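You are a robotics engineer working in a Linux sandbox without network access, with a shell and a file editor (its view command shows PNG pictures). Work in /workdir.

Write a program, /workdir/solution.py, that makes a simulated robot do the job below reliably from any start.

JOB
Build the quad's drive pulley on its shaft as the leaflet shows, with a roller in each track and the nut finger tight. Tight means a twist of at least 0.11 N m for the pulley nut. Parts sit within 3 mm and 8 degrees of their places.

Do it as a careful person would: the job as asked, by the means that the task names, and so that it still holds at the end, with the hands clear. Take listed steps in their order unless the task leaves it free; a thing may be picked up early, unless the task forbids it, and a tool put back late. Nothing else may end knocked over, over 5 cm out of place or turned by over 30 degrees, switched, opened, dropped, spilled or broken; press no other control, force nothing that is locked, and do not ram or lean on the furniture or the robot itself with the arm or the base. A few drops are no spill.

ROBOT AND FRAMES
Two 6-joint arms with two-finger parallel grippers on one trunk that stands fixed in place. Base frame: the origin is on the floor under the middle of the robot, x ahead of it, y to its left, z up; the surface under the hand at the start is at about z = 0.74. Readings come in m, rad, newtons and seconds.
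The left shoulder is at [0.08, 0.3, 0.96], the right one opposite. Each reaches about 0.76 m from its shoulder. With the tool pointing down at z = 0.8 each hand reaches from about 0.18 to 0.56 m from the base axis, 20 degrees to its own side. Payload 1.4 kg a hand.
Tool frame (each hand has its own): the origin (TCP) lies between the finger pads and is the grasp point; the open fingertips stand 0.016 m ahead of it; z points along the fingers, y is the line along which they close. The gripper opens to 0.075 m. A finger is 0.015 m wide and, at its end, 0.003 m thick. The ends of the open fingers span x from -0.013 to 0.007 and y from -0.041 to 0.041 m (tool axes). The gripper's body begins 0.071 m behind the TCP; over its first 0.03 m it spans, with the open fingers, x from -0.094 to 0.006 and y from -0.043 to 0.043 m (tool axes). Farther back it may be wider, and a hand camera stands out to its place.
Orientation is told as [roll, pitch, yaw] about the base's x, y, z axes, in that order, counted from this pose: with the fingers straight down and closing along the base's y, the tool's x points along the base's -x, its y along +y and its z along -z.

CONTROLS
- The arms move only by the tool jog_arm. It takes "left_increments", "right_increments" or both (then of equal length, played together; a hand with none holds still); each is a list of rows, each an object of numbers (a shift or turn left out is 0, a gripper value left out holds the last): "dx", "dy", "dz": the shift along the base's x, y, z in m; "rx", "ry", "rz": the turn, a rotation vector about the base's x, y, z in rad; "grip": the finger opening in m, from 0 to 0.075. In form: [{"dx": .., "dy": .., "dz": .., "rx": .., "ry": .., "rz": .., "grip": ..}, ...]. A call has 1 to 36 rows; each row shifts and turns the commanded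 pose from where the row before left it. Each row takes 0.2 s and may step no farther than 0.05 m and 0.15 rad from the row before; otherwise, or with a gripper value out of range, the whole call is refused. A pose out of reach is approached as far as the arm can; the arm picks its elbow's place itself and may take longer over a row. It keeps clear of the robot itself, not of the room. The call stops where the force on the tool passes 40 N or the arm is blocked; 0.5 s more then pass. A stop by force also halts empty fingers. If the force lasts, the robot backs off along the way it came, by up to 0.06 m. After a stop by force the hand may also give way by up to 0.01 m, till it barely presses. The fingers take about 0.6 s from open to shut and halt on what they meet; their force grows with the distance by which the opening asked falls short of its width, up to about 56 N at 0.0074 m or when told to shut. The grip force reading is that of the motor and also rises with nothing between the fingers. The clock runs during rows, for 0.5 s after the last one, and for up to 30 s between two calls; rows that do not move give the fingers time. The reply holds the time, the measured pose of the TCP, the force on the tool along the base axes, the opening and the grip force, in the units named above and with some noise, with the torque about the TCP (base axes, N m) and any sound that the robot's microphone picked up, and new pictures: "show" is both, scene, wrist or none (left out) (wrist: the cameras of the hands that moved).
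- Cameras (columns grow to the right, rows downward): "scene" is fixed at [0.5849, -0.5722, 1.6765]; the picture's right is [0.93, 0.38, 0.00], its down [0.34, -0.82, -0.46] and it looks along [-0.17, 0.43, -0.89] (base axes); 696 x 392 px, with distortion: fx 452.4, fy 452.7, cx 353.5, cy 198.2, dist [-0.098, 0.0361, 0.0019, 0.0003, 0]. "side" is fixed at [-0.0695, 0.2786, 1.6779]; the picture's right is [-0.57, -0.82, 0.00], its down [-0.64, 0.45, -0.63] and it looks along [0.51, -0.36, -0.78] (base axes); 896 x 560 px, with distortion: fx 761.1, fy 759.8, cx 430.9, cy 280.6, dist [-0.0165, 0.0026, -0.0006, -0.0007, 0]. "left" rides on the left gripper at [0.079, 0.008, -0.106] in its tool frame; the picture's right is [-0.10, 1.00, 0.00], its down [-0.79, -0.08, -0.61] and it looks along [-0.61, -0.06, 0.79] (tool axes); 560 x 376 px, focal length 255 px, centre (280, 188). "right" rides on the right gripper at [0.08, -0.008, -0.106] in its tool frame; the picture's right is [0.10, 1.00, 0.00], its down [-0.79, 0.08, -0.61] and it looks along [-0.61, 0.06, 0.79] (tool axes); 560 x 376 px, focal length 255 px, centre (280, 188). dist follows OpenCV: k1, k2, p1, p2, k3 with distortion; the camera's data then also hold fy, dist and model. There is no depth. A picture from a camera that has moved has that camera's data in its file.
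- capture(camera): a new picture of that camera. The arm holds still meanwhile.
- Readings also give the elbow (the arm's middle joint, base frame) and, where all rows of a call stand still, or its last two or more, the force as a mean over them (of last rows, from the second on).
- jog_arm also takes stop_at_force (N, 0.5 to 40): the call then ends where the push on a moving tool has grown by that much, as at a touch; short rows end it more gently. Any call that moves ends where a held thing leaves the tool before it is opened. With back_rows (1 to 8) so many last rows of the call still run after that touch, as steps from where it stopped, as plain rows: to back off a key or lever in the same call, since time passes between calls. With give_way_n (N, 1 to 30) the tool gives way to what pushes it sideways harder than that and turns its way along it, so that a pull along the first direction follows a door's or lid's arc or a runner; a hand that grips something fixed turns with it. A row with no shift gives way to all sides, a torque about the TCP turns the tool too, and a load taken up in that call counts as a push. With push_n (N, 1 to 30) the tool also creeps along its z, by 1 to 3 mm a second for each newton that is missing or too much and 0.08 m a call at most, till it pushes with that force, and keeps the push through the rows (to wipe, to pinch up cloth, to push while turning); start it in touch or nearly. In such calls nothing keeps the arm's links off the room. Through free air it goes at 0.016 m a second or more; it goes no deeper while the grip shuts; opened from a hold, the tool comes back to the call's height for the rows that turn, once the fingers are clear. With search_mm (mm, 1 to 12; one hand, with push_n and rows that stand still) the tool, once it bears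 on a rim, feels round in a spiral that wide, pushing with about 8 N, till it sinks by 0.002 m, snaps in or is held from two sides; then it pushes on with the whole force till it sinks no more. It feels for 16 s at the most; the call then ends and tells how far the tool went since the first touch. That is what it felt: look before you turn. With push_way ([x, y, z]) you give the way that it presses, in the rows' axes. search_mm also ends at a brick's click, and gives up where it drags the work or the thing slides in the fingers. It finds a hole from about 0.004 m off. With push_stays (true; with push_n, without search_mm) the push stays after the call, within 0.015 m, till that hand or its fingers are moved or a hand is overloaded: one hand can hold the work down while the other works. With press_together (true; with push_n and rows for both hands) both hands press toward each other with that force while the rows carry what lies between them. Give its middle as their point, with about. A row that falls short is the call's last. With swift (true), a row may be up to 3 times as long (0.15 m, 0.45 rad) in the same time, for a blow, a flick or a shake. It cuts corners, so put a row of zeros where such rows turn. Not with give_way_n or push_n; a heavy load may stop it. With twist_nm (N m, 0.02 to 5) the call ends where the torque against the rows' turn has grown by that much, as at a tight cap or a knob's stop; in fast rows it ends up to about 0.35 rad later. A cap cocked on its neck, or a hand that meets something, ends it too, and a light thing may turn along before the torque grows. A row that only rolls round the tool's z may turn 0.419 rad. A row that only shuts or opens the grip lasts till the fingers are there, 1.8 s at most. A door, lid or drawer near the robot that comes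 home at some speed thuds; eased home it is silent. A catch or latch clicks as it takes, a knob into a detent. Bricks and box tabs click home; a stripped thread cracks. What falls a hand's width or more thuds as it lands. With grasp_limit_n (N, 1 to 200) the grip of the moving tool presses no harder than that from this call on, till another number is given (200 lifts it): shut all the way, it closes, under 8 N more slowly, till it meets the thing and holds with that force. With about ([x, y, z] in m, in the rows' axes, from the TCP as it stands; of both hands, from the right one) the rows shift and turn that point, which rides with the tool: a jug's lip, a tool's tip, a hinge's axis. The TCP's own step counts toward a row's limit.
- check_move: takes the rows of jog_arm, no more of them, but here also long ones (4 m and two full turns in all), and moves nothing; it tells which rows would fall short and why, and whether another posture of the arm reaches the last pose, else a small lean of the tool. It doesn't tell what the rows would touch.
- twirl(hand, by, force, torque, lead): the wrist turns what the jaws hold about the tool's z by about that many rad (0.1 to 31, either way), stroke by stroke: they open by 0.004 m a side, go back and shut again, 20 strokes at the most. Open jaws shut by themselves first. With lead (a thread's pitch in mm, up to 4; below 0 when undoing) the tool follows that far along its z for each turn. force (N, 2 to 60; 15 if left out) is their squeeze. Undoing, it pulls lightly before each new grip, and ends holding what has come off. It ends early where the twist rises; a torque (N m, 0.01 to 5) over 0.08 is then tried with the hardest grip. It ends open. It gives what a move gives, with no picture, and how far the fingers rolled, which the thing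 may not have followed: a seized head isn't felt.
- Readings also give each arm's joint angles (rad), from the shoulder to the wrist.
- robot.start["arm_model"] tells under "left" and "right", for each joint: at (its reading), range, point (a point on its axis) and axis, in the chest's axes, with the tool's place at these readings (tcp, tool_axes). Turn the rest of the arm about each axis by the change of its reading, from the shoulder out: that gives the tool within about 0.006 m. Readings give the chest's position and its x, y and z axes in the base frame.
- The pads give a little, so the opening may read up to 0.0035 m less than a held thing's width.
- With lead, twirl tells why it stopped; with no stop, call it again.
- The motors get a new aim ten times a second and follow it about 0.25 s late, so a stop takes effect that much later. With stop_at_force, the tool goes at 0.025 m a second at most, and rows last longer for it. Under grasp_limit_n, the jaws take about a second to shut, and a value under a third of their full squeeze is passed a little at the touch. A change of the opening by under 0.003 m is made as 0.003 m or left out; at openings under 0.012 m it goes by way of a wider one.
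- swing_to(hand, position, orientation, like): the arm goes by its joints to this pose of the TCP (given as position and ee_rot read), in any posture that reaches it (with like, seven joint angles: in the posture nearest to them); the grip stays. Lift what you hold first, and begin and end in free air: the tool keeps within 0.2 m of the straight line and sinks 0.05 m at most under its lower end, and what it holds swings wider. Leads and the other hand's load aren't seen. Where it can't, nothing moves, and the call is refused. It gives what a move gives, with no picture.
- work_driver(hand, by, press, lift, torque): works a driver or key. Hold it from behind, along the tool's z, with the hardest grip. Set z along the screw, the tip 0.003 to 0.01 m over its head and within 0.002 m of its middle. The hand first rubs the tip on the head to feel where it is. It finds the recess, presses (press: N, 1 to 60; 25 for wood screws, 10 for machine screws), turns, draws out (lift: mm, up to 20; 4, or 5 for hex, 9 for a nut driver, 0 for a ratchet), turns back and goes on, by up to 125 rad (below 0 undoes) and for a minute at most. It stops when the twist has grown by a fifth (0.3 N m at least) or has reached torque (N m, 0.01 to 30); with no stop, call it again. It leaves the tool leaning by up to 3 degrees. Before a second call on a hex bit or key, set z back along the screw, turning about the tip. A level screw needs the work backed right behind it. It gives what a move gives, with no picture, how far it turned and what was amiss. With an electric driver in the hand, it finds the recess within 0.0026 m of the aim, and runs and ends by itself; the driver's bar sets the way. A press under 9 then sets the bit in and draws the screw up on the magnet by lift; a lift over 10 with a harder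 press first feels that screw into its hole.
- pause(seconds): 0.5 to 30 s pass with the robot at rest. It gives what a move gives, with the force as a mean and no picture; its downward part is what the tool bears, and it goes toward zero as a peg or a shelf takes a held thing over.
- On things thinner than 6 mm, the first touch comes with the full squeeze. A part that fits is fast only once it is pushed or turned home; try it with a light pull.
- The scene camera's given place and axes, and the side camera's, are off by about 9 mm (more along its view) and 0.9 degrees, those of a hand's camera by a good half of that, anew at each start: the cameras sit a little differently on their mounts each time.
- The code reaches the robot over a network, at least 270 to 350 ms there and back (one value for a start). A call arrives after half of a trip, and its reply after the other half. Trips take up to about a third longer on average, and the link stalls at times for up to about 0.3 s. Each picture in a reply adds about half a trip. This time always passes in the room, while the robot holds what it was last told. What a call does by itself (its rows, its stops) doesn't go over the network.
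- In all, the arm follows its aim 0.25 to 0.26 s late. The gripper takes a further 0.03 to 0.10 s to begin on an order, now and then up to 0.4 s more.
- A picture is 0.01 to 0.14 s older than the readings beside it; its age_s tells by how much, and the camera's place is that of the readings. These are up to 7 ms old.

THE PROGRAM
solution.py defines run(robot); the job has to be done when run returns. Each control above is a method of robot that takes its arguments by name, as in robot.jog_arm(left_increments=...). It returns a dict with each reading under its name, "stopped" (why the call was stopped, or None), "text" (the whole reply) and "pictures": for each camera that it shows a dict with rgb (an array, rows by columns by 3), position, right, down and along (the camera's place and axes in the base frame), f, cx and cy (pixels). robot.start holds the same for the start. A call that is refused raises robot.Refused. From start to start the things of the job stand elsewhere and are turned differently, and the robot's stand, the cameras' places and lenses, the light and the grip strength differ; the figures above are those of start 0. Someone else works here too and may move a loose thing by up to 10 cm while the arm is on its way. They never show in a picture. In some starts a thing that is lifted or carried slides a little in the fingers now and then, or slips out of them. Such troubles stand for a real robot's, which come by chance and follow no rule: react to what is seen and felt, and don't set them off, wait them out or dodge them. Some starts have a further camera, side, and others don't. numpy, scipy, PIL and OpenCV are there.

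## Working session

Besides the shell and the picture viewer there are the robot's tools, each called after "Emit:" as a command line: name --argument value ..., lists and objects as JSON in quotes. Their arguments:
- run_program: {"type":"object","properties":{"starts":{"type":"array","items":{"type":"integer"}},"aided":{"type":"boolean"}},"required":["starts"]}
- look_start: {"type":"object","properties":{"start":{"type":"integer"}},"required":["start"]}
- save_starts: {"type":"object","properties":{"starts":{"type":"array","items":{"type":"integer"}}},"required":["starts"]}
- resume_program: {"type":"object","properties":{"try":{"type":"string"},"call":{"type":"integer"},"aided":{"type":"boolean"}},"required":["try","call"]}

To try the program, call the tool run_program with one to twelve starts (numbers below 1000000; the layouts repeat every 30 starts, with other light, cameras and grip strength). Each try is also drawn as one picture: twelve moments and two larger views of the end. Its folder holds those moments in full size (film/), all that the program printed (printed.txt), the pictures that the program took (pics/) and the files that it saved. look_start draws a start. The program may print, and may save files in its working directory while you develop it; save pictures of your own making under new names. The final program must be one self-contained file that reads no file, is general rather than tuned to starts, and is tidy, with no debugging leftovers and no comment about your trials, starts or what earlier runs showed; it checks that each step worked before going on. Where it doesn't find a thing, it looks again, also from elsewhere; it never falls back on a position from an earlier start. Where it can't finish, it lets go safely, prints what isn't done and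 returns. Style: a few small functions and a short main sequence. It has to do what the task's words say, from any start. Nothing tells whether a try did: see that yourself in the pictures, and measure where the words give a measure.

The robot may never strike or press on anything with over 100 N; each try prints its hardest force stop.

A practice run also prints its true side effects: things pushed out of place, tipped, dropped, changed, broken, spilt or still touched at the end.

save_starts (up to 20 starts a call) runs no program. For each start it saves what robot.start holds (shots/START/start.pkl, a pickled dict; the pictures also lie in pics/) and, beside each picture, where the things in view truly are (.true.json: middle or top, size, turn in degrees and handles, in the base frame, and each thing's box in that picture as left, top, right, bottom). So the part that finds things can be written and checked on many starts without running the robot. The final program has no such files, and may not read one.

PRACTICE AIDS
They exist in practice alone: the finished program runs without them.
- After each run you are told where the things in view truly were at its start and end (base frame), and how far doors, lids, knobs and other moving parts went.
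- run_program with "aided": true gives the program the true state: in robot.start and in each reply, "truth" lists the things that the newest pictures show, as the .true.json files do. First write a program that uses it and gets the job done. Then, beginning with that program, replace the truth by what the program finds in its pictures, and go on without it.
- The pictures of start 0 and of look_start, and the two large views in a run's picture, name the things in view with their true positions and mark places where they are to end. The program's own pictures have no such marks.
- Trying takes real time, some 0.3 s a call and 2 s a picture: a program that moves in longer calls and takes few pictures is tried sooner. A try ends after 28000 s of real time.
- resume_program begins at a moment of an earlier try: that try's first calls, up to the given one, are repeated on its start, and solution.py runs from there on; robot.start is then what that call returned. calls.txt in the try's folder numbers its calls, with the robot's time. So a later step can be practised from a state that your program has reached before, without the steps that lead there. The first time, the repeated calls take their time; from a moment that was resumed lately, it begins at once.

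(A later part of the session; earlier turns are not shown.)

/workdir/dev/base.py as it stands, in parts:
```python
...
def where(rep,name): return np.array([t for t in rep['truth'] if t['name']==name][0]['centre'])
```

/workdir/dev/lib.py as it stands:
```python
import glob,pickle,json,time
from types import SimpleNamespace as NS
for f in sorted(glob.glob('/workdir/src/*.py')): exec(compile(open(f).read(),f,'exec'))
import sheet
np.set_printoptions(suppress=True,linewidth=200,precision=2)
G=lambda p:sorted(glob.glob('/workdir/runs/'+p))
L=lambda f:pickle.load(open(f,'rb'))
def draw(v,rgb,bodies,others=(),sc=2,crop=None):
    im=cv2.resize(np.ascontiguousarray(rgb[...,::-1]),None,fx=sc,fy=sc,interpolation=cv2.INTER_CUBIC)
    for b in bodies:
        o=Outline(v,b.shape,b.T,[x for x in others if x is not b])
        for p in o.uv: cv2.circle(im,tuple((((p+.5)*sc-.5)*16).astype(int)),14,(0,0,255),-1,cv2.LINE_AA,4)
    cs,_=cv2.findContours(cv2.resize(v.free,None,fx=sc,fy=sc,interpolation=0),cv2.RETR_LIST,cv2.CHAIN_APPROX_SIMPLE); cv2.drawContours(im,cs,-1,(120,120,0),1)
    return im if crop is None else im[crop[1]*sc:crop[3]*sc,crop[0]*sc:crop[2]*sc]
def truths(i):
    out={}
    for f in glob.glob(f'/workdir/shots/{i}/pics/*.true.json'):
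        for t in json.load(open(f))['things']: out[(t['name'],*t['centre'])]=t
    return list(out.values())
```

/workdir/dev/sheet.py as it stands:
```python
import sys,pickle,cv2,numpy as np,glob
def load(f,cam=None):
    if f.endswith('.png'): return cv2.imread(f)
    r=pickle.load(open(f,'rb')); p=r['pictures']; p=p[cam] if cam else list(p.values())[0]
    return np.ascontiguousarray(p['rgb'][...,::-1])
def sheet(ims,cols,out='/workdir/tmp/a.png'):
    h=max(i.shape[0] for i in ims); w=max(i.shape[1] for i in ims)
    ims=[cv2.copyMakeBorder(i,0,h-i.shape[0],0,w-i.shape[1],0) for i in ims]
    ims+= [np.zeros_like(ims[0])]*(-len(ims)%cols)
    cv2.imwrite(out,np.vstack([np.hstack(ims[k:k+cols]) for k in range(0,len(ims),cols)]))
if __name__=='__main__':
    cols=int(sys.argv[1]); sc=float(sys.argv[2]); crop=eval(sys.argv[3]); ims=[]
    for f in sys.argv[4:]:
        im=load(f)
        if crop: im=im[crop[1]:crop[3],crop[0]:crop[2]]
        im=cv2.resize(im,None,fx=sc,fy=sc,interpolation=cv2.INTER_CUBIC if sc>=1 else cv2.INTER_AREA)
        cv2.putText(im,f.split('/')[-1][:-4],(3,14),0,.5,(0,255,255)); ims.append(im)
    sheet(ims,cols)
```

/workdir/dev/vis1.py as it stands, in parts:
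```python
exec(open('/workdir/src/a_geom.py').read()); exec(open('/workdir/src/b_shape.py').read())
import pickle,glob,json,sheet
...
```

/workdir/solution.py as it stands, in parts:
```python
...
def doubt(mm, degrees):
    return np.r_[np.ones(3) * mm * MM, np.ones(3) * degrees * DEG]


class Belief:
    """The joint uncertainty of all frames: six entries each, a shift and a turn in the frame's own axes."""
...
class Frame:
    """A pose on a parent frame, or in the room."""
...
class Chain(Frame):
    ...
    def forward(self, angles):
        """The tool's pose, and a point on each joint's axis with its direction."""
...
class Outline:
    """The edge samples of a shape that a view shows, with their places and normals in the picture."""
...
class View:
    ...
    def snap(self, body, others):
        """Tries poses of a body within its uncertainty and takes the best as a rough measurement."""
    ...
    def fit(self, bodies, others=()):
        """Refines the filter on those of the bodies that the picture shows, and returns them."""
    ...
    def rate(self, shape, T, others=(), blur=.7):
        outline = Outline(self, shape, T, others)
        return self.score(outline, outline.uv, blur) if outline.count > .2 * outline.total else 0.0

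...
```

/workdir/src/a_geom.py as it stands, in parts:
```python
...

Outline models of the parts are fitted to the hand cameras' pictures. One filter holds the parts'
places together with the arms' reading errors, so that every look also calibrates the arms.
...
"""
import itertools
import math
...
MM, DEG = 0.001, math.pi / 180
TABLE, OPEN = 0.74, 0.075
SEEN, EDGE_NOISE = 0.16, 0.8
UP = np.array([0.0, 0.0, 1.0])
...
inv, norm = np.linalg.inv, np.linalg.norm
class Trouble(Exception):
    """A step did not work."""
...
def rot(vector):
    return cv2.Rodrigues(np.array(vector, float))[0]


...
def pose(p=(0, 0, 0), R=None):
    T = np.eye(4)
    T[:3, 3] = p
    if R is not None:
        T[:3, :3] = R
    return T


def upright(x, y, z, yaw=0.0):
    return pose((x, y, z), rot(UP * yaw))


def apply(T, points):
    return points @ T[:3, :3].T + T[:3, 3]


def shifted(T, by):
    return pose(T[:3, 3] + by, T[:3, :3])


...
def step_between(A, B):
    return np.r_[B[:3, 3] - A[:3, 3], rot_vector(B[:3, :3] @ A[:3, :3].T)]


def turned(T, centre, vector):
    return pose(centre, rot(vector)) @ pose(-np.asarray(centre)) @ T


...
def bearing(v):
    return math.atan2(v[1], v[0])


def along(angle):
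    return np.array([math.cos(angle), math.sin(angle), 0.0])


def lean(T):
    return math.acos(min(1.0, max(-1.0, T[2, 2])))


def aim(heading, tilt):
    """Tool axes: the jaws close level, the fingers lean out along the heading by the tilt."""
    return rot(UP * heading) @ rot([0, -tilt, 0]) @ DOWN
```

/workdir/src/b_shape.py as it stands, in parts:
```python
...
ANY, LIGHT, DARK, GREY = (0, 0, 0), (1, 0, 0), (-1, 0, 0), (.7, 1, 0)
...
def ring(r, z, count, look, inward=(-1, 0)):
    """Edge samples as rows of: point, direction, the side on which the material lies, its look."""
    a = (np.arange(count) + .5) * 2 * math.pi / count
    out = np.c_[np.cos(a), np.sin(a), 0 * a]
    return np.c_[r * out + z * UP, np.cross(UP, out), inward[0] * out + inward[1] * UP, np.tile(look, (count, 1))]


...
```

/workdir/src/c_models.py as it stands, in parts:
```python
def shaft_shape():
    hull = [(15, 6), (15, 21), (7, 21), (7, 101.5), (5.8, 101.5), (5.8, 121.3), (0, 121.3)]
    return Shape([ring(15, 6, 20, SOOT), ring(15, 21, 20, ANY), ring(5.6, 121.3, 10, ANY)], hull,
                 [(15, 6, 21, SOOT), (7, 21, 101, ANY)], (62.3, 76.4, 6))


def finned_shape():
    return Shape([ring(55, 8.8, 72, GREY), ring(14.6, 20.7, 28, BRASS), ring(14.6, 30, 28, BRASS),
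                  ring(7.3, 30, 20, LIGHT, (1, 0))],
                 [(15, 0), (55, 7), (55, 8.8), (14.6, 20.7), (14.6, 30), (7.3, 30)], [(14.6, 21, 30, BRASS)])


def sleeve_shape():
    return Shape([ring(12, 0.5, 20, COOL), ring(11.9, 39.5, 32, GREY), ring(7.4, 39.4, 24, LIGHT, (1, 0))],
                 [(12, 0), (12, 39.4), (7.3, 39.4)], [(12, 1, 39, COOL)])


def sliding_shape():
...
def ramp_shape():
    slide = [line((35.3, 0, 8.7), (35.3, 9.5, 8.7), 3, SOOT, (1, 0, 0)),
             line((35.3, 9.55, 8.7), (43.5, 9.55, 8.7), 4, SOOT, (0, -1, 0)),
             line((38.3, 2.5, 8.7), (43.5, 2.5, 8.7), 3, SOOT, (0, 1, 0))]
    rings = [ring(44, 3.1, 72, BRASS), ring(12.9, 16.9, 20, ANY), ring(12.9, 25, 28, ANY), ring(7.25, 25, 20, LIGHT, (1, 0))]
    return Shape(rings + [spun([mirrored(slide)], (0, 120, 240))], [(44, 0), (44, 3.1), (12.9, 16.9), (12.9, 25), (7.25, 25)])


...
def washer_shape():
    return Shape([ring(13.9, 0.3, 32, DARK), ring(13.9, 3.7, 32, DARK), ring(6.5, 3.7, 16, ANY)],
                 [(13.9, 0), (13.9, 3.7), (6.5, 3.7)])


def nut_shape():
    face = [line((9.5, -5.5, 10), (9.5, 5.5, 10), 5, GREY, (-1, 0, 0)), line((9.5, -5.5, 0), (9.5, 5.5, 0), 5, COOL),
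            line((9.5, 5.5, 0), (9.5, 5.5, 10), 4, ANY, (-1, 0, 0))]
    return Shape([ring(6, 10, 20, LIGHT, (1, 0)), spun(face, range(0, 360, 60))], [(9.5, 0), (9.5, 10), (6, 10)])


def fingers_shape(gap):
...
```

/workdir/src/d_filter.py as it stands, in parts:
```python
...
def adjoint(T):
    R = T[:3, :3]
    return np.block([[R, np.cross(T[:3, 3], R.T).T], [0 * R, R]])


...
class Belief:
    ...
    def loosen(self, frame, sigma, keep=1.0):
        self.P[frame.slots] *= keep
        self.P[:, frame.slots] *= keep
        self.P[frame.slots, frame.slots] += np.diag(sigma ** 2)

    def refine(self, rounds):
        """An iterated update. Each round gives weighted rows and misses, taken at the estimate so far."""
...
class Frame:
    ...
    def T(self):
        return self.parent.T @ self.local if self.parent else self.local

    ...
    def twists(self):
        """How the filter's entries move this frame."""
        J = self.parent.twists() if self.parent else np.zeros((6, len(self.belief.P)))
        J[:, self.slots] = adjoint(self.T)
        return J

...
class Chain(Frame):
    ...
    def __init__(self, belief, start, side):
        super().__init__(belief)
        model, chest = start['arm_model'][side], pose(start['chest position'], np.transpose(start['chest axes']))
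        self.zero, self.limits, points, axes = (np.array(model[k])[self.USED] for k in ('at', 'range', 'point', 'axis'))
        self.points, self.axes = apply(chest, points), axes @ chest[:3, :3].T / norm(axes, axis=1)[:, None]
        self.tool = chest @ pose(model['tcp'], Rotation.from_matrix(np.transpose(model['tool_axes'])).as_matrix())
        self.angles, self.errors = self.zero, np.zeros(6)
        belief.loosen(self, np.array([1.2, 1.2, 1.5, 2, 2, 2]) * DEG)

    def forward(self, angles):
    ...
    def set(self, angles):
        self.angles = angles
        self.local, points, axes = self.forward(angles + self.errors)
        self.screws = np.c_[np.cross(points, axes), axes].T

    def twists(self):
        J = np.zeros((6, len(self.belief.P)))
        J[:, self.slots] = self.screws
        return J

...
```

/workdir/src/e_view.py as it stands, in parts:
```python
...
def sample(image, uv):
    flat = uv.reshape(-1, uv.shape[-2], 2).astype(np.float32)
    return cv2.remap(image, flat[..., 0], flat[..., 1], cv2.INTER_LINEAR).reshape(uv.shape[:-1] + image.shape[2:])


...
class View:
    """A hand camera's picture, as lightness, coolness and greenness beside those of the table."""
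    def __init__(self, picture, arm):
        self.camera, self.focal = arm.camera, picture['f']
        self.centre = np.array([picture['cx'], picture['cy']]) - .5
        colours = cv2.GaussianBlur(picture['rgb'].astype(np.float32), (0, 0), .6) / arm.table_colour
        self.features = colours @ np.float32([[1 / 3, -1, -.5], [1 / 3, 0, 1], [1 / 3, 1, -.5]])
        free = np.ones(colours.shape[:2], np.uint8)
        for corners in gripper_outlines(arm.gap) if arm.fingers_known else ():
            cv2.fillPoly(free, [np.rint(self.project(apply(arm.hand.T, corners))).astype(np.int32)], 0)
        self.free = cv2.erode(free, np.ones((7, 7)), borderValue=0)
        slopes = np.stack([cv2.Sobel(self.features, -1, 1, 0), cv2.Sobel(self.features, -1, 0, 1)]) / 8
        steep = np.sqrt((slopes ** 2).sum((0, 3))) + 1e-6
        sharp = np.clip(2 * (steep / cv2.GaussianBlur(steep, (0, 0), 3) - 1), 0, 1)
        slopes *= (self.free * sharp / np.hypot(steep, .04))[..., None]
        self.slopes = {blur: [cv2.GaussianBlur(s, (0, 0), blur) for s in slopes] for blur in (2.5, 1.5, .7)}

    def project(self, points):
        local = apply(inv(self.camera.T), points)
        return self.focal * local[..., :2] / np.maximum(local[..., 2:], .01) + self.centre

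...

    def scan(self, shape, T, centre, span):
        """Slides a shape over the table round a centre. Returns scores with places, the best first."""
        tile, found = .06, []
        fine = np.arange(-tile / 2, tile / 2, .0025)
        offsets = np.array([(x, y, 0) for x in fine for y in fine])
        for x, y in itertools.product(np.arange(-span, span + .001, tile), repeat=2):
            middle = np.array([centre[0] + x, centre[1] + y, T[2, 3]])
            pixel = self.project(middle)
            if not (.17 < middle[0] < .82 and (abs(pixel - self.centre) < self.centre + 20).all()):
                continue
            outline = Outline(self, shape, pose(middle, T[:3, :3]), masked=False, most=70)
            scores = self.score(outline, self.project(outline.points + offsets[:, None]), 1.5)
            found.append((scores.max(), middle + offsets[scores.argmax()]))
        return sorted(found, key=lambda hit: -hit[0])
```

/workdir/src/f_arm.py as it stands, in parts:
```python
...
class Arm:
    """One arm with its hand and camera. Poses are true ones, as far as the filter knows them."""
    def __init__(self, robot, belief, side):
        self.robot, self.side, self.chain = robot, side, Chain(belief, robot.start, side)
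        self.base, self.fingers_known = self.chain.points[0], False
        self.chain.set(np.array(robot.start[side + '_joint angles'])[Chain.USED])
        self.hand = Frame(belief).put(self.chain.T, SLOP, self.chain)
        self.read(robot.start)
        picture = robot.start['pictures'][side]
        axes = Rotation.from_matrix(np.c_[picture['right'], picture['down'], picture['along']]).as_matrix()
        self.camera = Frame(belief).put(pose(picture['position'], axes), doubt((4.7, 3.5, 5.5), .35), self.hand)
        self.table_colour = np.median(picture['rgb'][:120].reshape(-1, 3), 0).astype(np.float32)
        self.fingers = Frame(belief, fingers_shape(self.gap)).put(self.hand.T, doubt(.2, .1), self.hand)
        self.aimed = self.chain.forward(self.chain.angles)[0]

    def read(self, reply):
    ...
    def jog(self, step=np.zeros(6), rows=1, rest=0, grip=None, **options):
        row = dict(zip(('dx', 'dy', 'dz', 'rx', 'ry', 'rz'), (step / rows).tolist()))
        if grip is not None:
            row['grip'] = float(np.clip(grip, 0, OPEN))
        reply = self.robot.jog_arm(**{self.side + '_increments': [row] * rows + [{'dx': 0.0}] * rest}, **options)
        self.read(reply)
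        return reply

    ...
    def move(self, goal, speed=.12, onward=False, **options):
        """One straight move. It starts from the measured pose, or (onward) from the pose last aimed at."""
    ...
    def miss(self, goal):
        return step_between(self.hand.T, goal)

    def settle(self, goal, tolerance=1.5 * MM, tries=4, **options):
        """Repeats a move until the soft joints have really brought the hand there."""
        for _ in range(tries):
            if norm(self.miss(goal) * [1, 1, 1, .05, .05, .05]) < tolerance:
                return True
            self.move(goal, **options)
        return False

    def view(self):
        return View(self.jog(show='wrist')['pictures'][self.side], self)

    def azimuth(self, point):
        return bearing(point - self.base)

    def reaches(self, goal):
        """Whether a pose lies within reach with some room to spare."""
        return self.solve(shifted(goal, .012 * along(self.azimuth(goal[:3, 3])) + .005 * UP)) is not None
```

```bash
cd /workdir/src && python - <<'E'
s=open('e_view.py').read()
i=s.index("    def scan(self")
s=s[:i]+'''    def likeness(self, paint):
        mean, spread = np.float32(paint)
        return np.where(self.free, np.exp(-.5 * (((self.tints - mean) / spread) ** 2).sum(2)), np.float32(UNSEEN))

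    def scan(self, patches, places):
        """How well the colours round each of the places fit a part's patches."""
        score = np.ones(len(places))
        shown = np.flatnonzero((abs(self.project(places) - self.centre) < self.centre).all(1))
        for paint, points in patches if len(shown) else ():
            uv = np.clip(self.project(places[shown, None] + points), 0, 2 * self.centre)
            likeness = self.likeness(paint)
            score[shown] *= np.concatenate([sample(likeness, uv[k:k + 30000]) for k in range(0, len(uv), 30000)]).mean(1)
        return np.isin(np.arange(len(places)), shown) * score ** (1 / len(patches))
'''
s=s.replace("""        colours = cv2.GaussianBlur(picture['rgb'].astype(np.float32), (0, 0), .6) / arm.table_colour
        self.features = colours @ np.float32([[1 / 3, -1, -.5], [1 / 3, 0, 1], [1 / 3, 1, -.5]])
""","""        colours = cv2.GaussianBlur(picture['rgb'].astype(np.float32), (0, 0), .6)
        mix = np.float32([[1 / 3, -1, -.5], [1 / 3, 0, 1], [1 / 3, 1, -.5]])
        self.features = colours / arm.table_colour @ mix
        self.tints = np.log((cv2.GaussianBlur(colours, (0, 0), .6) + 4) / (arm.table_colour + 4)) @ mix
""")
open('e_view.py','w').write(s)
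s=open('a_geom.py').read()
s=s.replace("SEEN, EDGE_NOISE = 0.16, 0.8","SEEN, UNSEEN, EDGE_NOISE = 0.14, 0.25, 0.8")
open('a_geom.py','w').write(s)
s=open('d_filter.py').read()
s=s.replace("""        self.angles, self.errors = self.zero, np.zeros(6)
        belief.loosen(self, np.array([1.2, 1.2, 1.5, 2, 2, 2]) * DEG)
""","""        self.errors = np.zeros(6)
        self.set(self.zero)
        belief.loosen(self, np.full(6, 3.5 * DEG))
        tip_shift = (adjoint(inv(self.T)) @ self.twists())[:3]
        belief.refine([(tip_shift / (4 * MM), np.zeros(3))])
""")
open('d_filter.py','w').write(s)
E
cat >> c_models.py <<'E'


# Mean and spread of a surface's tint, as logarithms of its ratio to the table's.
WOOD, BOARD = ((0, 0, 0), (.3, .07, .04)), ((-.05, -.33, .06), (.35, .13, .05))
PAINT, BLUE = ((-.48, .4, .46), (.3, .15, .12)), ((-.2, 1.4, -.1), (.45, .5, .15))
ALLOY, CAST = ((.19, .25, -.02), (.25, .08, .04)), ((-.25, .27, -.02), (.35, .08, .04))
GOLD, BRONZE = ((-.2, -.47, .22), (.4, .16, .08)), ((-.9, -1, .3), (.8, .4, .15))
STEEL, SHINE = ((-.33, .11, 0), (.3, .08, .03)), ((.05, .24, -.02), (.35, .09, .04))
HOLE, BLACK = ((-1.1, .25, -.03), (.45, .2, .06)), ((-.7, .32, -.04), (.35, .15, .05))


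def patch(paint, r, z, count=10):
    return paint, ring(r, z, count, ANY)[:, :3] * MM


SHAFT_PATCHES = [patch(PAINT, 54, 6, 16), patch(WOOD, 102, 0, 16), patch(HOLE, 11, 15)]
FINNED_PATCHES = [patch(ALLOY, 45, 12), patch(BRONZE, 11, 28), patch(WOOD, 78, 0)]
SLEEVE_PATCHES = [patch(HOLE, 3, 40, 4), patch(SHINE, 10, 40), patch(STEEL, 6, 8, 6), patch(WOOD, 38, 20)]
SLIDING_PATCHES = [patch(CAST, 42, 30), patch(BRONZE, 7, 36), patch(WOOD, 80, 15)]
RAMP_PATCHES = [patch(GOLD, 30, 9), patch(GOLD, 19, 14), patch(WOOD, 60, 0)]
ROLLER_PATCHES = [patch(BLUE, 4, 2, 6)]
WASHER_PATCHES = [patch(BLACK, 10.3, 4), patch(BOARD, 1.5, 4, 3), patch(BOARD, 19, -6)]
NUT_PATCHES = [patch(STEEL, 7.5, 6), patch(BOARD, 17, -6)]
E
cd ../dev && cat > t5.py <<'E'
from lib import *
data=L('../tmp/survey.pkl')
PP={'shaft':(SHAFT_PATCHES,.74),'finned sheave':(FINNED_PATCHES,.74),'pulley sleeve':(SLEEVE_PATCHES,.74),'sliding sheave':(SLIDING_PATCHES,.74),'ramp plate':(RAMP_PATCHES,.74),'pulley washer':(WASHER_PATCHES,.756),'pulley nut':(NUT_PATCHES,.756),'roller weight':(ROLLER_PATCHES,.757)}
X,Y=np.meshgrid(np.arange(.18,.82,.003),np.arange(-.58,.55,.003))
for i,(views,bodies) in data.items():
    V=[]
    for w in views:
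        v=View(dict(rgb=w.rgb,f=255,cx=280,cy=188),NS(camera=NS(T=w.T),table_colour=w.table,fingers_known=False)); v.free=w.free; V.append(v)
    out=[]; t=time.time()
    for n,(pp,z) in PP.items():
        G_=np.c_[X.ravel(),Y.ravel(),0*X.ravel()+z]; s=np.max([v.scan(pp,G_) for v in V],0); D=[norm(G_[:,:2]-T[:2,3],axis=1) for m,T in bodies if m==n]; d=np.min(D,0)
        k=np.where(d>.04,s,0).argmax(); out.append(f'{n[-8:]} {min(s[x<.012].max() for x in D):.2f}/{s[k]:.2f}'+(str(G_[k,:2]) if s[k]>.5 else ''))
    print(i,' '.join(out),round(time.time()-t,1))
E
python t5.py
```

```text
0 shaft 0.60/0.39 d sheave 0.76/0.41 y sleeve 0.68/0.49 g sheave 0.60/0.63[ 0.26 -0.06] mp plate 0.76/0.53[ 0.6  -0.28] y washer 0.74/0.42 lley nut 0.62/0.43 r weight 0.89/0.25 7.1
1 shaft 0.62/0.42 d sheave 0.88/0.38 y sleeve 0.80/0.44 g sheave 0.58/0.68[0.48 0.38] mp plate 0.88/0.53[ 0.61 -0.31] y washer 0.77/0.42 lley nut 0.66/0.43 r weight 0.92/0.25 6.8
11 shaft 0.69/0.35 d sheave 0.77/0.54[0.33 0.03] y sleeve 0.83/0.41 g sheave 0.65/0.75[0.38 0.2 ] mp plate 0.77/0.54[ 0.65 -0.05] y washer 0.63/0.39 lley nut 0.71/0.39 r weight 0.91/0.25 6.7
14 shaft 0.69/0.40 d sheave 0.86/0.40 y sleeve 0.70/0.45 g sheave 0.58/0.78[0.43 0.1 ] mp plate 0.75/0.57[ 0.7  -0.31] y washer 0.72/0.39 lley nut 0.72/0.36 r weight 0.91/0.25 7.0
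16 shaft 0.71/0.36 d sheave 0.85/0.42 y sleeve 0.72/0.46 g sheave 0.59/0.69[0.37 0.19] mp plate 0.87/0.61[ 0.67 -0.03] y washer 0.77/0.39 lley nut 0.68/0.38 r weight 0.88/0.25 6.6
2 shaft 0.69/0.39 d sheave 0.79/0.61[0.56 0.19] y sleeve 0.74/0.51[0.57 0.16] g sheave 0.69/0.60[ 0.62 -0.14] mp plate 0.70/0.43 y washer 0.75/0.39 lley nut 0.67/0.41 r weight 0.85/0.25 6.8
22 shaft 0.57/0.33 d sheave 0.63/0.38 y sleeve 0.71/0.42 g sheave 0.51/0.43 mp plate 0.53/0.45 y washer 0.36/0.33 lley nut 0.53/0.46 r weight 0.72/0.25 6.5
3 shaft 0.71/0.35 d sheave 0.83/0.55[0.64 0.26] y sleeve 0.81/0.45 g sheave 0.64/0.68[0.41 0.25] mp plate 0.66/0.42 y washer 0.77/0.39 lley nut 0.72/0.36 r weight 0.93/0.25 6.5
5 shaft 0.73/0.40 d sheave 0.85/0.48 y sleeve 0.76/0.55[0.55 0.37] g sheave 0.66/0.63[0.39 0.2 ] mp plate 0.88/0.57[ 0.66 -0.13] y washer 0.78/0.39 lley nut 0.62/0.43 r weight 0.90/0.25 7.1
6 shaft 0.67/0.38 d sheave 0.86/0.39 y sleeve 0.69/0.42 g sheave 0.62/0.69[0.4  0.25] mp plate 0.70/0.40 y washer 0.76/0.38 lley nut 0.67/0.36 r weight 0.91/0.25 6.8
7 shaft 0.71/0.39 d sheave 0.81/0.57[0.52 0.22] y sleeve 0.78/0.48 g sheave 0.65/0.59[0.43 0.38] mp plate 0.85/0.49 y washer 0.74/0.37 lley nut 0.66/0.40 r weight 0.90/0.25 6.9
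9 shaft 0.66/0.40 d sheave 0.82/0.46 y sleeve 0.79/0.55[0.66 0.09] g sheave 0.62/0.59[0.53 0.21] mp plate 0.78/0.59[ 0.62 -0.09] y washer 0.66/0.36 lley nut 0.61/0.41 r weight 0.87/0.25 7.1
```

```bash
cd /workdir/src && python - <<'E'
s=open('c_models.py').read()
s=s.replace("((-.25, .27, -.02), (.35, .08, .04))","((-.3, .27, -.02), (.25, .08, .04))")
s=s.replace("GOLD, BRONZE = ((-.2, -.47, .22), (.4, .16, .08)), ((-.9, -1, .3), (.8, .4, .15))","GOLD, BRONZE = ((-.2, -.47, .22), (.4, .16, .08)), ((-.4, -.9, .3), (.45, .3, .12))\nBUSH = (-1.5, -1, .28), (.45, .45, .18)")
s=s.replace("patch(CAST, 42, 30), patch(BRONZE, 7, 36)","patch(CAST, 40, 30), patch(CAST, 25, 30), patch(BUSH, 7, 36)")
open('c_models.py','w').write(s)
s=open('f_arm.py').read()
s=s.replace("""        self.table_colour = np.median(picture['rgb'][:120].reshape(-1, 3), 0).astype(np.float32)
""","""        self.table_colour = None
""")
s=s.replace("""        return View(self.jog(show='wrist')['pictures'][self.side], self)
""","""        picture = self.jog(show='wrist')['pictures'][self.side]
        if self.table_colour is None:
            self.table_colour = np.median(picture['rgb'][:150].reshape(-1, 3), 0).astype(np.float32)
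        if not self.fingers_known:
            self.fingers.shape = fingers_shape(self.gap)
            self.fingers_known = bool(View(picture, self).fit([self.fingers]))
        return View(picture, self)

    def travel(self, goal, height=TRAVEL, **options):
        \"\"\"Up, across and down again.\"\"\"
        here, top = self.hand.T, max(height, goal[2, 3])
        if norm(self.miss(goal)[:2]) > .025 or norm(self.miss(goal)[3:]) > .15:
            if here[2, 3] < height - .005:
                self.move(shifted(here, UP * (height - here[2, 3])))
            if goal[2, 3] < top - .005:
                self.move(shifted(goal, UP * (top - goal[2, 3])), speed=.16)
        return self.move(goal, speed=.16, **options)

    def park(self):
        goal = pose((.27, self.base[1] * 1.1, 1.0), aim(0, 15 * DEG))
        if norm(self.miss(goal)[:3]) > .06:
            self.travel(goal)
""")
s=s.replace("Frame(belief, fingers_shape(self.gap))","Frame(belief)")
open('f_arm.py','w').write(s)
s=open('a_geom.py').read()
s=s.replace("TABLE, OPEN = 0.74, 0.075","TABLE, TRAVEL, OPEN = 0.74, 0.92, 0.075")
s+='''

def levelling(axis):
    """The least turn that makes an axis point up."""
    across = np.cross(axis, UP)
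    return rot(across / (norm(across) + 1e-12) * math.atan2(norm(across), axis[2]))
'''
open('a_geom.py','w').write(s)
E
cat > g_cell.py <<'E'


# ---------------------------------------------------------------- the work place

PAD = np.array([1.7, 0, 11.8]) * MM
HAND_BALLS = np.array([(80, 0, -112, 30), (40, 0, -120, 22), (-44, 25, -90, 45), (-44, -25, -90, 45), (-44, 0, -150, 45),
                       (-44, 0, -200, 50), (-18, 30, -40, 26), (-18, -30, -40, 26)]) * MM
GRID = np.array([(x, y, 0) for x in np.arange(.18, .82, .003) for y in np.arange(-.58, .55, .003)])
SURVEY = ((.31, .18, 1.0, 25, 0), (.41, .2, .98, 0, 10), (.45, .15, .96, 25, 24), (.45, .24, .96, 0, 36))
FOUND = .52


class Part(Frame):
    """Sizes in mm: radius and height, width and height of the grip, and the foot's height at rest and when fitted."""

    def __init__(self, belief, name, shape, patches, size, grip=(0, 0), rest=0, seat=0, period=None):
        super().__init__(belief, shape)
        self.name, self.patches, self.period = name, patches, period and period * DEG
        self.radius, self.height, self.width, self.grip, self.rest, self.seat = np.r_[size, grip, rest, seat] * MM
        self.known = False

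    def lay(self, place, mm=20):
        self.put(upright(*place[:2], TABLE + self.rest), doubt((mm, mm, .2), (.2, .2, 0)))
        self.known = True

    def grasp(self, heading, tilt, place=None):
        R = aim(heading, tilt)
        return pose((self.place if place is None else place) + UP * self.grip - R @ PAD, R)

    def held_at(self, place, heading):
        """The hand's pose that holds this part upright at a place."""
        R = aim(heading, 0)
        R = levelling(R @ self.local[:3, 2]) @ R
        return pose(place - R @ self.local[:3, 3], R)


class Cell:
    def __init__(self, robot):
        belief = self.belief = Belief()
        self.arms = [Arm(robot, belief, side) for side in ('right', 'left')]
        self.shaft = Part(belief, 'shaft', shaft_shape(), SHAFT_PATCHES, (8, 121.3))
        self.finned = Part(belief, 'finned sheave', finned_shape(), FINNED_PATCHES, (55, 30), (29.2, 26.5), seat=21)
        self.sleeve = Part(belief, 'sleeve', sleeve_shape(), SLEEVE_PATCHES, (12, 40), (24, 30), seat=51)
        self.sliding = Part(belief, 'sliding sheave', sliding_shape(), SLIDING_PATCHES, (55, 38), (33.1, 30.5),
                            seat=51, period=120)
        self.ramp = Part(belief, 'ramp plate', ramp_shape(), RAMP_PATCHES, (44, 25), (25.8, 22.5), seat=76, period=120)
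        self.washer = Part(belief, 'washer', washer_shape(), WASHER_PATCHES, (14, 4), (28, 2.5), 16, 101)
        self.nut = Part(belief, 'nut', nut_shape(), NUT_PATCHES, (11, 10), (19, 6.5), 16, 105, 60)
        self.parts = [self.shaft, self.finned, self.sleeve, self.sliding, self.ramp, self.washer, self.nut]

    def others(self, part=None):
        return [other for other in self.parts if other.known and other is not part]

    def on_shaft(self, height):
        return self.shaft.place + UP * height

    def use(self, arm):
        for other in self.arms:
            if other is not arm:
                other.park()
        return arm

    def search(self, view, part, near=None, span=.14):
        """The best match for a part in a view, away from the other parts: its score and place."""
        places = GRID + UP * (TABLE + part.rest)
        if near is not None:
            places = places[norm(places[:, :2] - near[:2], axis=1) < span]
        for other in self.others(part):
            places = places[norm(places[:, :2] - other.place[:2], axis=1) > .5 * (part.radius + other.radius)]
        scores = view.scan(part.patches, places)
        return scores.max(), places[scores.argmax()]

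    def survey(self, parts):
        """Looks over the table with both hands for the parts, and calibrates the arms on the shaft's plate."""
        best = dict.fromkeys(parts, FOUND)
        for arm, (x, y, z, heading, tilt) in itertools.product(self.arms, SURVEY):
            side = np.sign(arm.base[1])
            self.use(arm).travel(pose((x, side * y, z), aim(-side * heading * DEG, tilt * DEG)))
            view = arm.view()
            if not self.shaft.known:
                score, place = self.search(view, self.shaft)
                if score > FOUND:
                    self.shaft.put(upright(*place), doubt((20, 20, .1), (.02, .02, 4)))
                    self.shaft.known = True
            if self.shaft.known:
                view.fit([self.shaft], self.others())
            for part in parts:
                score, place = self.search(view, part)
                if score > best[part]:
                    best[part] = score
                    part.lay(place)

    def look(self, arm, *parts):
        """Fits the shaft and these parts in a new picture. Returns the view and those that it shows."""
        view = arm.view()
        return view, view.fit([self.shaft, *parts], self.others())

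    def clearance(self, T, part):
        """The least distance of the hand and its camera from the table and from the other parts."""
        centres, radii = apply(T, HAND_BALLS[:, :3]), HAND_BALLS[:, 3]
        gaps = [centres[:, 2] - TABLE]
        for other in self.others(part):
            aside = norm(centres[:, :2] - other.place[:2], axis=1) - other.radius
            gaps.append(np.hypot(np.maximum(aside, 0), np.maximum(centres[:, 2] - other.place[2] - other.height, 0)))
        return (np.array(gaps) - radii).min()

    def workable(self, arm, low, part, rise=None):
        high = shifted(low, UP * (TRAVEL - low[2, 3] if rise is None else rise))
        return self.clearance(low, part) > .004 and arm.reaches(high) and arm.reaches(low)

    def plan(self, part):
        """The easiest arm, tilt and headings with which to take the part and to put it on the shaft."""
        seat, ways = self.on_shaft(part.seat), []
        for arm, tilt in itertools.product(self.arms, np.arange(20, 55, 5) * DEG):
            for take, put in itertools.product(np.arange(-60, 61, 15) * DEG, repeat=2):
                effort = abs(tilt - 28 * DEG) + .3 * (abs(take) + abs(put)) + 2 * norm((part.place - arm.base)[:2])
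                ways.append((effort, arm, tilt, arm.azimuth(part.place) + take, arm.azimuth(seat) + put))

        @functools.cache
        def possible(arm, tilt, heading, at_seat):
            if at_seat:
                return self.workable(arm, part.grasp(heading, tilt, seat), part, self.shaft.height - part.seat + .02)
            return self.workable(arm, part.grasp(heading, tilt), part)

        for _, arm, tilt, take, put in sorted(ways, key=lambda way: way[0]):
            if possible(arm, tilt, take, False) and possible(arm, tilt, put, True):
                return arm, tilt, take, put
        raise Trouble(f'the {part.name} is out of reach')
E
sed -i 's/^import itertools/import functools\nimport itertools/' a_geom.py
cat > h_job.py <<'E'


# ---------------------------------------------------------------- handling

def find_turn(view, part, others):
    """Finds how a part that is not round stands turned."""
    turns = [part.T @ upright(0, 0, 0, angle) for angle in np.arange(0, part.period, 1.5 * DEG)]
    part.local = part.local @ inv(part.T) @ max(turns, key=lambda T: view.rate(part.shape, T, others))
    part.belief.loosen(part, doubt(0, (0, 0, 2)))


def inspect(cell, arm, part, tilt, heading):
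    """Looks at a loose part from above and finds it anew, since it may have been moved."""
    for _ in range(3):
        believed = part.place
        arm.travel(shifted(part.grasp(heading, tilt), .11 * UP - .05 * along(heading)))
        view = arm.view()
        score, place = cell.search(view, part, believed)
        if score < UNSEEN + .1:
            break
        part.lay(place, 6)
        if score > FOUND and view.snap(part, cell.others(part)):
            if part.period:
                find_turn(view, part, cell.others(part))
            if part in view.fit([cell.shaft, part], cell.others()):
                return
    part.known = False
    raise Trouble(f'the {part.name} is not in sight')


def take(cell, arm, part, tilt, heading):
    opening = min(OPEN, part.width + .022)
    for height, tolerance in ((.04, 3 * MM), (0, 1 * MM)):
        goal = shifted(part.grasp(heading, tilt), UP * height)
        arm.move(shifted(goal, .004 * UP), grip=opening)
        if part not in cell.look(arm, part)[1]:
            raise Trouble(f'the {part.name} has been moved')
        arm.settle(shifted(part.grasp(heading, tilt), UP * height), tolerance)
    arm.jog(grip=0, rest=3)
    if abs(arm.gap - part.width + .0015) > .003:
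        raise Trouble(f'the fingers missed the {part.name}')
    T = part.T
    aside = apply(inv(arm.hand.T), part.place + UP * part.grip)[1]
    part.put(shifted(T, -aside * arm.hand.T[:3, 1]), doubt(1, 2), arm.hand)
    arm.move(shifted(arm.hand.T, .025 * UP), speed=.06)
    if part not in cell.look(arm, part)[1]:
        raise Trouble(f'the {part.name} is not in the hand')


def hover(cell, arm, part, height, heading, tolerance):
    """Brings the held part's foot over the shaft by eye."""
    for _ in range(5):
        cell.belief.loosen(part, doubt(.2, .5))
        cell.look(arm, part)
        if arm.settle(part.held_at(cell.on_shaft(height), heading), tolerance, 1):
            return


def slide_down(cell, arm, part, heading):
    height = cell.shaft.height + .004
    while height > part.seat - .004:
        height -= .006
        arm.move(part.held_at(cell.on_shaft(height), heading), speed=.03, onward=height < .1)
        if part.place[2] - TABLE - height > .008:
            break
    cell.belief.loosen(part, doubt(1, 1))
    cell.look(arm, part)


def thread(cell, part):
    arm, tilt, take_heading, heading = cell.plan(part)
    inspect(cell, cell.use(arm), part, tilt, take_heading)
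    take(cell, arm, part, tilt, take_heading)
    goal = part.held_at(cell.on_shaft(cell.shaft.height + .02), heading)
    arm.travel(goal, goal[2, 3])
    hover(cell, arm, part, cell.shaft.height + .006, heading, .7 * MM)
    slide_down(cell, arm, part, heading)
    arm.jog(grip=part.width + .016, rest=2)
    part.put(part.T, doubt(1, 1), cell.shaft)
    arm.move(shifted(arm.hand.T, UP * (TRAVEL - arm.hand.place[2])))
    cell.look(arm, part)


def run(robot):
    cell = Cell(robot)
    cell.survey(cell.parts[1:])
    for part in (cell.finned, cell.sleeve, cell.sliding):
        thread(cell, part)
E
cd ../dev && cat > debug.py <<'E'


# ======== development only
import sys, traceback, pickle
np.set_printoptions(suppress=True,linewidth=200,precision=1,floatmode='fixed')
LOG=open('log.txt','w',buffering=1); DBG=dict(n=0,cell=None,truth=[],calls=0)
def log(*a): print(*a,file=LOG)
def who():
    f=sys._getframe(2); out=[]
    while f and f.f_code.co_name not in('run','_run'):
        if f.f_code.co_name not in('jog','move','_move','_jog','view','look','_fit','retry','_view'): out.append(f.f_code.co_name)
        f=f.f_back
    return '/'.join(out[:2][::-1])
_j=Arm.jog
def _jog(self,step=np.zeros(6),*a,**k):
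    r=_j(self,step,*a,**k); DBG['calls']+=1; c=DBG['cell']
    if r.get('pictures'): DBG['rgb']=r['pictures'][self.side]['rgb']; DBG['truth']=r.get('truth') or []
    if 'show' in k and not step.any(): return r
    lag=step_between(self.aimed,self.chain.forward(self.chain.angles)[0])/doubt(1,1); held=[p for p in c.parts if p.parent is self.hand] if c else []
    extra=''.join(f' {p.name[:4]}{(p.place-c.shaft.place)*1000} {lean(p.T)/DEG:.1f}' for p in held)
    snd=[l for l in r['text'].split('\n') if any(w in l.lower() for w in('sound','thud','click','crack','heard','felt','search'))]
    log(f"{DBG['calls']} {r['time']:.0f}s {self.side[0]} {who()} d{step[:3]*1000} lag{lag} F{self.force} Tz{r[self.side+'_ft_torque'][2]:.2f} g{self.gap*1000:.1f}{extra}",r['stopped'] or '',*snd)
    return r
Arm.jog=_jog
_f=View.fit
def _fit(self,bodies,others=(),**k):
    seen=_f(self,bodies,others,**k); DBG['n']+=1; rgb=DBG['rgb']; sc=2; c=DBG['cell']
    im=cv2.resize(np.ascontiguousarray(rgb[:290,:,::-1]),None,fx=sc,fy=sc,interpolation=cv2.INTER_CUBIC); out=[]
    for b in bodies:
        oth=[x for x in others if x is not b]; o=Outline(self,b.shape,b.T,oth); name=getattr(b,'name','fingers')
        for p in o.uv: cv2.circle(im,tuple((((p+.5)*sc-.5)*16).astype(int)),13,(0,0,255) if b in seen else(255,0,255),-1,cv2.LINE_AA,4)
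        s=f"{name[:6]}{'' if b in seen else '(NO)'} {self.rate(b.shape,b.T,oth):.2f}"
        if name not in('shaft','fingers'):
            s+=f' {(b.place-(c.shaft.place if b.parent else 0))*1000} l{lean(b.T)/DEG:.1f} y{bearing(b.T[:3,0])/DEG:.1f}'
            mid=apply(b.T,UP*b.height/2*(name!='roller')); t=[t for t in DBG['truth'] if name in t['name']]
            if t: t=min(t,key=lambda t:norm(mid-t['centre'])); s+=f" err{(mid-t['centre'])*1000} t{t['tilt']} y{t['yaw']}"
        elif name=='shaft': s+=f' {b.place[:2]*1000}'
        out.append(s)
    cv2.putText(im,f"{DBG['n']} {who()}",(sc*150,sc*12),0,.6,(0,255,255),2); cv2.imwrite(f"v{DBG['n']:03d}.jpg",im,[1,88])
    log(f"  v{DBG['n']} c{DBG['calls']} {who()}:",' | '.join(out)); return seen
View.fit=_fit
_ci=Cell.__init__
def _init(self,robot): _ci(self,robot); DBG['cell']=self
Cell.__init__=_init
_pl=Cell.plan
def _plan(self,part,*a,**k):
    r=_pl(self,part,*a,**k); log('PLAN',part.name,part.place*1000,r[0].side,np.array(r[1:4])/DEG); return r
Cell.plan=_plan
_ti=Trouble.__init__
def _tinit(self,*a): Exception.__init__(self,*a); log('TROUBLE',*a,who())
Trouble.__init__=_tinit
_r=run
def run(robot):
    try: _r(robot)
    except Exception: log(traceback.format_exc()); print(traceback.format_exc()[-300:])
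E
cat > mk <<'E'
#!/bin/bash
cd /workdir; if [ "$1" = final ]; then cat src/*.py > solution.py; else cat src/*.py dev/debug.py $1 > solution.py; fi; python -m py_compile solution.py; wc -l solution.py
E
cat > vs <<'E'
#!/usr/bin/env python
import sys,glob,cv2
sys.path.insert(0,'/workdir/dev'); import sheet
d=glob.glob('/workdir/runs/'+sys.argv[1])[0]; crop=eval(sys.argv[2]); cols=int(sys.argv[3]); sc=float(sys.argv[4]); ims=[]
for n in sys.argv[5:]:
    im=cv2.imread(f'{d}/v{int(n):03d}.jpg')
    if crop: im=im[crop[1]*2:crop[3]*2,crop[0]*2:crop[2]*2].copy()
    im=cv2.resize(im,None,fx=sc,fy=sc,interpolation=cv2.INTER_AREA if sc<1 else cv2.INTER_CUBIC); cv2.putText(im,n,(3,im.shape[0]-5),0,.6,(0,255,255),2); ims.append(im)
sheet.sheet(ims,cols)
E
chmod +x mk vs; ./mk; python t5.py | cut -c1-130
```

```text
902 solution.py
0 shaft 0.60/0.39 d sheave 0.74/0.39 y sleeve 0.68/0.49 g sheave 0.60/0.36 mp plate 0.76/0.53[ 0.6  -0.28] y washer 0.74/0.42 lley
1 shaft 0.62/0.42 d sheave 0.86/0.38 y sleeve 0.80/0.44 g sheave 0.57/0.41 mp plate 0.88/0.53[ 0.61 -0.31] y washer 0.77/0.42 lley
11 shaft 0.69/0.35 d sheave 0.81/0.34 y sleeve 0.83/0.41 g sheave 0.65/0.51[0.39 0.2 ] mp plate 0.77/0.54[ 0.65 -0.05] y washer 0.
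14 shaft 0.69/0.40 d sheave 0.85/0.40 y sleeve 0.70/0.45 g sheave 0.56/0.48 mp plate 0.75/0.57[ 0.7  -0.31] y washer 0.72/0.39 lle
16 shaft 0.71/0.36 d sheave 0.85/0.39 y sleeve 0.72/0.46 g sheave 0.61/0.38 mp plate 0.87/0.61[ 0.67 -0.03] y washer 0.77/0.39 lle
2 shaft 0.69/0.39 d sheave 0.82/0.44 y sleeve 0.74/0.51[0.57 0.16] g sheave 0.65/0.32 mp plate 0.70/0.43 y washer 0.75/0.39 lley n
22 shaft 0.57/0.33 d sheave 0.69/0.38 y sleeve 0.71/0.42 g sheave 0.51/0.34 mp plate 0.53/0.45 y washer 0.36/0.33 lley nut 0.53/0.
3 shaft 0.71/0.35 d sheave 0.83/0.45 y sleeve 0.81/0.45 g sheave 0.60/0.38 mp plate 0.66/0.42 y washer 0.77/0.39 lley nut 0.72/0.3
5 shaft 0.73/0.40 d sheave 0.87/0.36 y sleeve 0.76/0.55[0.55 0.37] g sheave 0.63/0.33 mp plate 0.88/0.57[ 0.66 -0.13] y washer 0.7
6 shaft 0.67/0.38 d sheave 0.83/0.39 y sleeve 0.69/0.42 g sheave 0.62/0.38 mp plate 0.70/0.40 y washer 0.76/0.38 lley nut 0.67/0.3
7 shaft 0.71/0.39 d sheave 0.79/0.43 y sleeve 0.78/0.48 g sheave 0.68/0.37 mp plate 0.85/0.49 y washer 0.74/0.37 lley nut 0.66/0.4
9 shaft 0.66/0.40 d sheave 0.82/0.42 y sleeve 0.79/0.55[0.66 0.09] g sheave 0.56/0.34 mp plate 0.78/0.59[ 0.62 -0.09] y washer 0.6
```

Emit:
run_program --starts '[4]' --aided true

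```text
start 4: the program ran to its end; ended at 43 s after 23 calls; force stops 0; side effects: none; picture: runs/010_start4/film.png
truly, at the start (base frame, m): finned sheave middle [0.341, 0.144, 0.755], turned 167.0 degrees; pulley sleeve middle [0.581, 0.346, 0.76], turned 115.0 degrees; sliding sheave middle [0.614, 0.235, 0.759], turned -114.0 degrees; roller weight middle [0.455, -0.031, 0.757], turned 0.0 degrees; roller weight middle [0.455, -0.075, 0.757], turned 0.0 degrees; roller weight middle [0.455, -0.119, 0.757], turned 0.0 degrees; roller weight middle [0.499, -0.031, 0.757], turned 0.0 degrees; roller weight middle [0.499, -0.075, 0.757], turned 0.0 degrees; roller weight middle [0.499, -0.119, 0.757], turned 0.0 degrees; ramp plate middle [0.642, -0.013, 0.752], turned -32.0 degrees; pulley washer middle [0.468, -0.197, 0.758], turned -90.0 degrees; pulley nut middle [0.468, -0.253, 0.761], turned -90.0 degrees
truly, at the end (base frame, m): finned sheave middle [0.341, 0.144, 0.755], turned 167.0 degrees; pulley sleeve middle [0.581, 0.346, 0.76], turned 115.0 degrees; sliding sheave middle [0.614, 0.235, 0.759], turned -114.0 degrees; roller weight middle [0.455, -0.031, 0.757], turned 0.0 degrees; roller weight middle [0.455, -0.075, 0.757], turned 0.0 degrees; roller weight middle [0.455, -0.119, 0.757], turned 0.0 degrees; roller weight middle [0.499, -0.031, 0.757], turned 0.0 degrees; roller weight middle [0.499, -0.075, 0.757], turned 0.0 degrees; roller weight middle [0.499, -0.119, 0.757], turned 0.0 degrees; ramp plate middle [0.642, -0.013, 0.752], turned -32.0 degrees; pulley washer middle [0.468, -0.197, 0.758], turned -90.0 degrees; pulley nut middle [0.468, -0.253, 0.761], turned -90.0 degrees
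ution.py", line 831, in thread
    inspect(cell, cell.use(arm), part, tilt, take_heading)
    ~~~~~~~^^^^^^^^^^^^^^^^^^^^^^^^^^^^^^^^^^^^^^^^^^^^^^^
  File "solution.py", line 787, in inspect
    raise Trouble(f'the {part.name} is not in sight')
<run_path>.Trouble: the finned sheave is not in sight
```

```bash
cd /workdir/dev && cut -c1-190 ../runs/010_start4/log.txt | head -40; ls ../runs/010_start4 ../runs/010_start4/pics | head -50 | tr '\n' ' '; python sheet.py 3 1 "(0,0,560,290)" $(ls ../runs/010_start4/pics/*.png | tail -6)
```

```text
1 2s l park/travel d[-18.6 162.4 -20.1] lag[-1.1 -0.5 -0.9  0.2  0.3  0.1] F[ 5.2 -0.9  3.4] Tz0.12 g74.9 
2 4s r survey/travel d[ 38.5 268.0 -17.0] lag[-0.8 -0.3 -0.4 -0.0  0.0  0.0] F[-3.8 -1.5 -2.1] Tz0.06 g74.9 
  v1 c3 survey: finger 0.78
4 9s r survey/travel d[101.2 -19.4 -19.7] lag[-0.9  1.8  1.3  0.1  0.3  0.2] F[-6.0 -2.1 -4.4] Tz0.07 g74.9 
  v2 c5 survey: shaft 0.38 [505.2 106.4]
6 13s r survey/travel d[ 42.7  44.7 -24.0] lag[ 2.7 -1.2 -1.4 -0.3 -0.3 -1.1] F[-0.6 -0.3  0.1] Tz-0.02 g74.9 
  v3 c7 survey: shaft 0.38 [491.5 108.2]
8 16s r survey/travel d[ -3.3 -85.0   1.6] lag[ 0.4  2.1 -0.9 -0.1 -0.1  1.2] F[ 4.6  0.9 -0.7] Tz0.01 g74.9 
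  v4 c9 survey: shaft(NO) 0.00 [491.5 108.2]
10 20s r park/travel d[-180.7  -89.0   44.3] lag[ 1.8 -1.9  1.5 -0.1 -0.8 -0.7] F[3.0 1.1 2.7] Tz-0.07 g74.9 
11 22s l survey/travel d[  41.1 -149.4    0.9] lag[-0.3  1.5  1.4 -0.4 -0.4  0.1] F[-4.6  2.4 -3.2] Tz-0.06 g74.9 
  v5 c12 survey: finger 0.80
  v6 c12 survey: shaft 0.45 [500.5  99.7]
13 26s l survey/travel d[103.4  15.5 -23.5] lag[-1.5 -1.8 -0.7 -0.2  0.5 -0.5] F[ 0.3 -0.3 -0.2] Tz-0.04 g74.9 
  v7 c14 survey: shaft 0.48 [500.8  99.2]
15 30s l survey/travel d[ 41.0 -47.4 -17.2] lag[ 3.2  3.2 -0.9  0.2  0.1  0.9] F[ 7.3 -3.4  1.6] Tz0.11 g74.9 
  v8 c16 survey: shaft 0.51 [499.5 101.8]
17 34s l survey/travel d[-3.4 83.4  2.4] lag[-1.9 -2.0  0.4 -0.2 -0.1 -0.7] F[ 4.8 -1.3  1.7] Tz-0.08 g74.9 
  v9 c18 survey: shaft 0.52 [497.4 104.4]
PLAN finned sheave [339.0 143.0 740.0] left [ 50.0 -29.4 -24.1]
19 38s l inspect/travel d[-159.9  -67.5  -36.9] lag[ 2.6  2.1  1.2 -0.2  0.2  0.8] F[ 2.2 -1.0  1.8] Tz0.06 g74.9 
20 39s l inspect/travel d[ -3.3  -1.9 -36.3] lag[-1.0 -1.4  1.7  0.0 -0.2 -0.1] F[0.4 2.0 3.1] Tz-0.06 g74.9 
22 42s l inspect/travel d[16.2 -7.2 -1.8] lag[-2.0  2.0 -3.1  0.4 -0.1 -0.0] F[-2.5  0.4 -0.5] Tz0.02 g74.9 
TROUBLE the finned sheave is not in sight thread/inspect
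Traceback (most recent call last):
  File "solution.py", line 901, in run
    try: _r(robot)
         ~~^^^^^^^
  File "solution.py", line 847, in run
    thread(cell, part)
    ~~~~~~^^^^^^^^^^^^
  File "solution.py", line 831, in thread
    inspect(cell, cell.use(arm), part, tilt, take_heading)
    ~~~~~~~^^^^^^^^^^^^^^^^^^^^^^^^^^^^^^^^^^^^^^^^^^^^^^^
  File "solution.py", line 787, in inspect
    raise Trouble(f'the {part.name} is not in sight')
<run_path>.Trouble: the finned sheave is not in sight

../runs/010_start4: calls.txt film film.png log.txt pics printed.txt solution.py v001.jpg v002.jpg v003.jpg v004.jpg v005.jpg v006.jpg v007.jpg v008.jpg v009.jpg  ../runs/010_start4/pics: 000_left.json 000_left.png 000_right.json 000_right.png 000_scene.json 000_scene.png 000_side.json 000_side.png 003_right.json 003_right.png 006_right.json 006_right.png 009_right.json 009_right.png 011_right.json 011_right.png 015_left.json 015_left.png 018_left.json 018_left.png 020_left.json 020_left.png 023_left.json 023_left.png 027_left.json 027_left.png 029_left.json 029_left.png 
```

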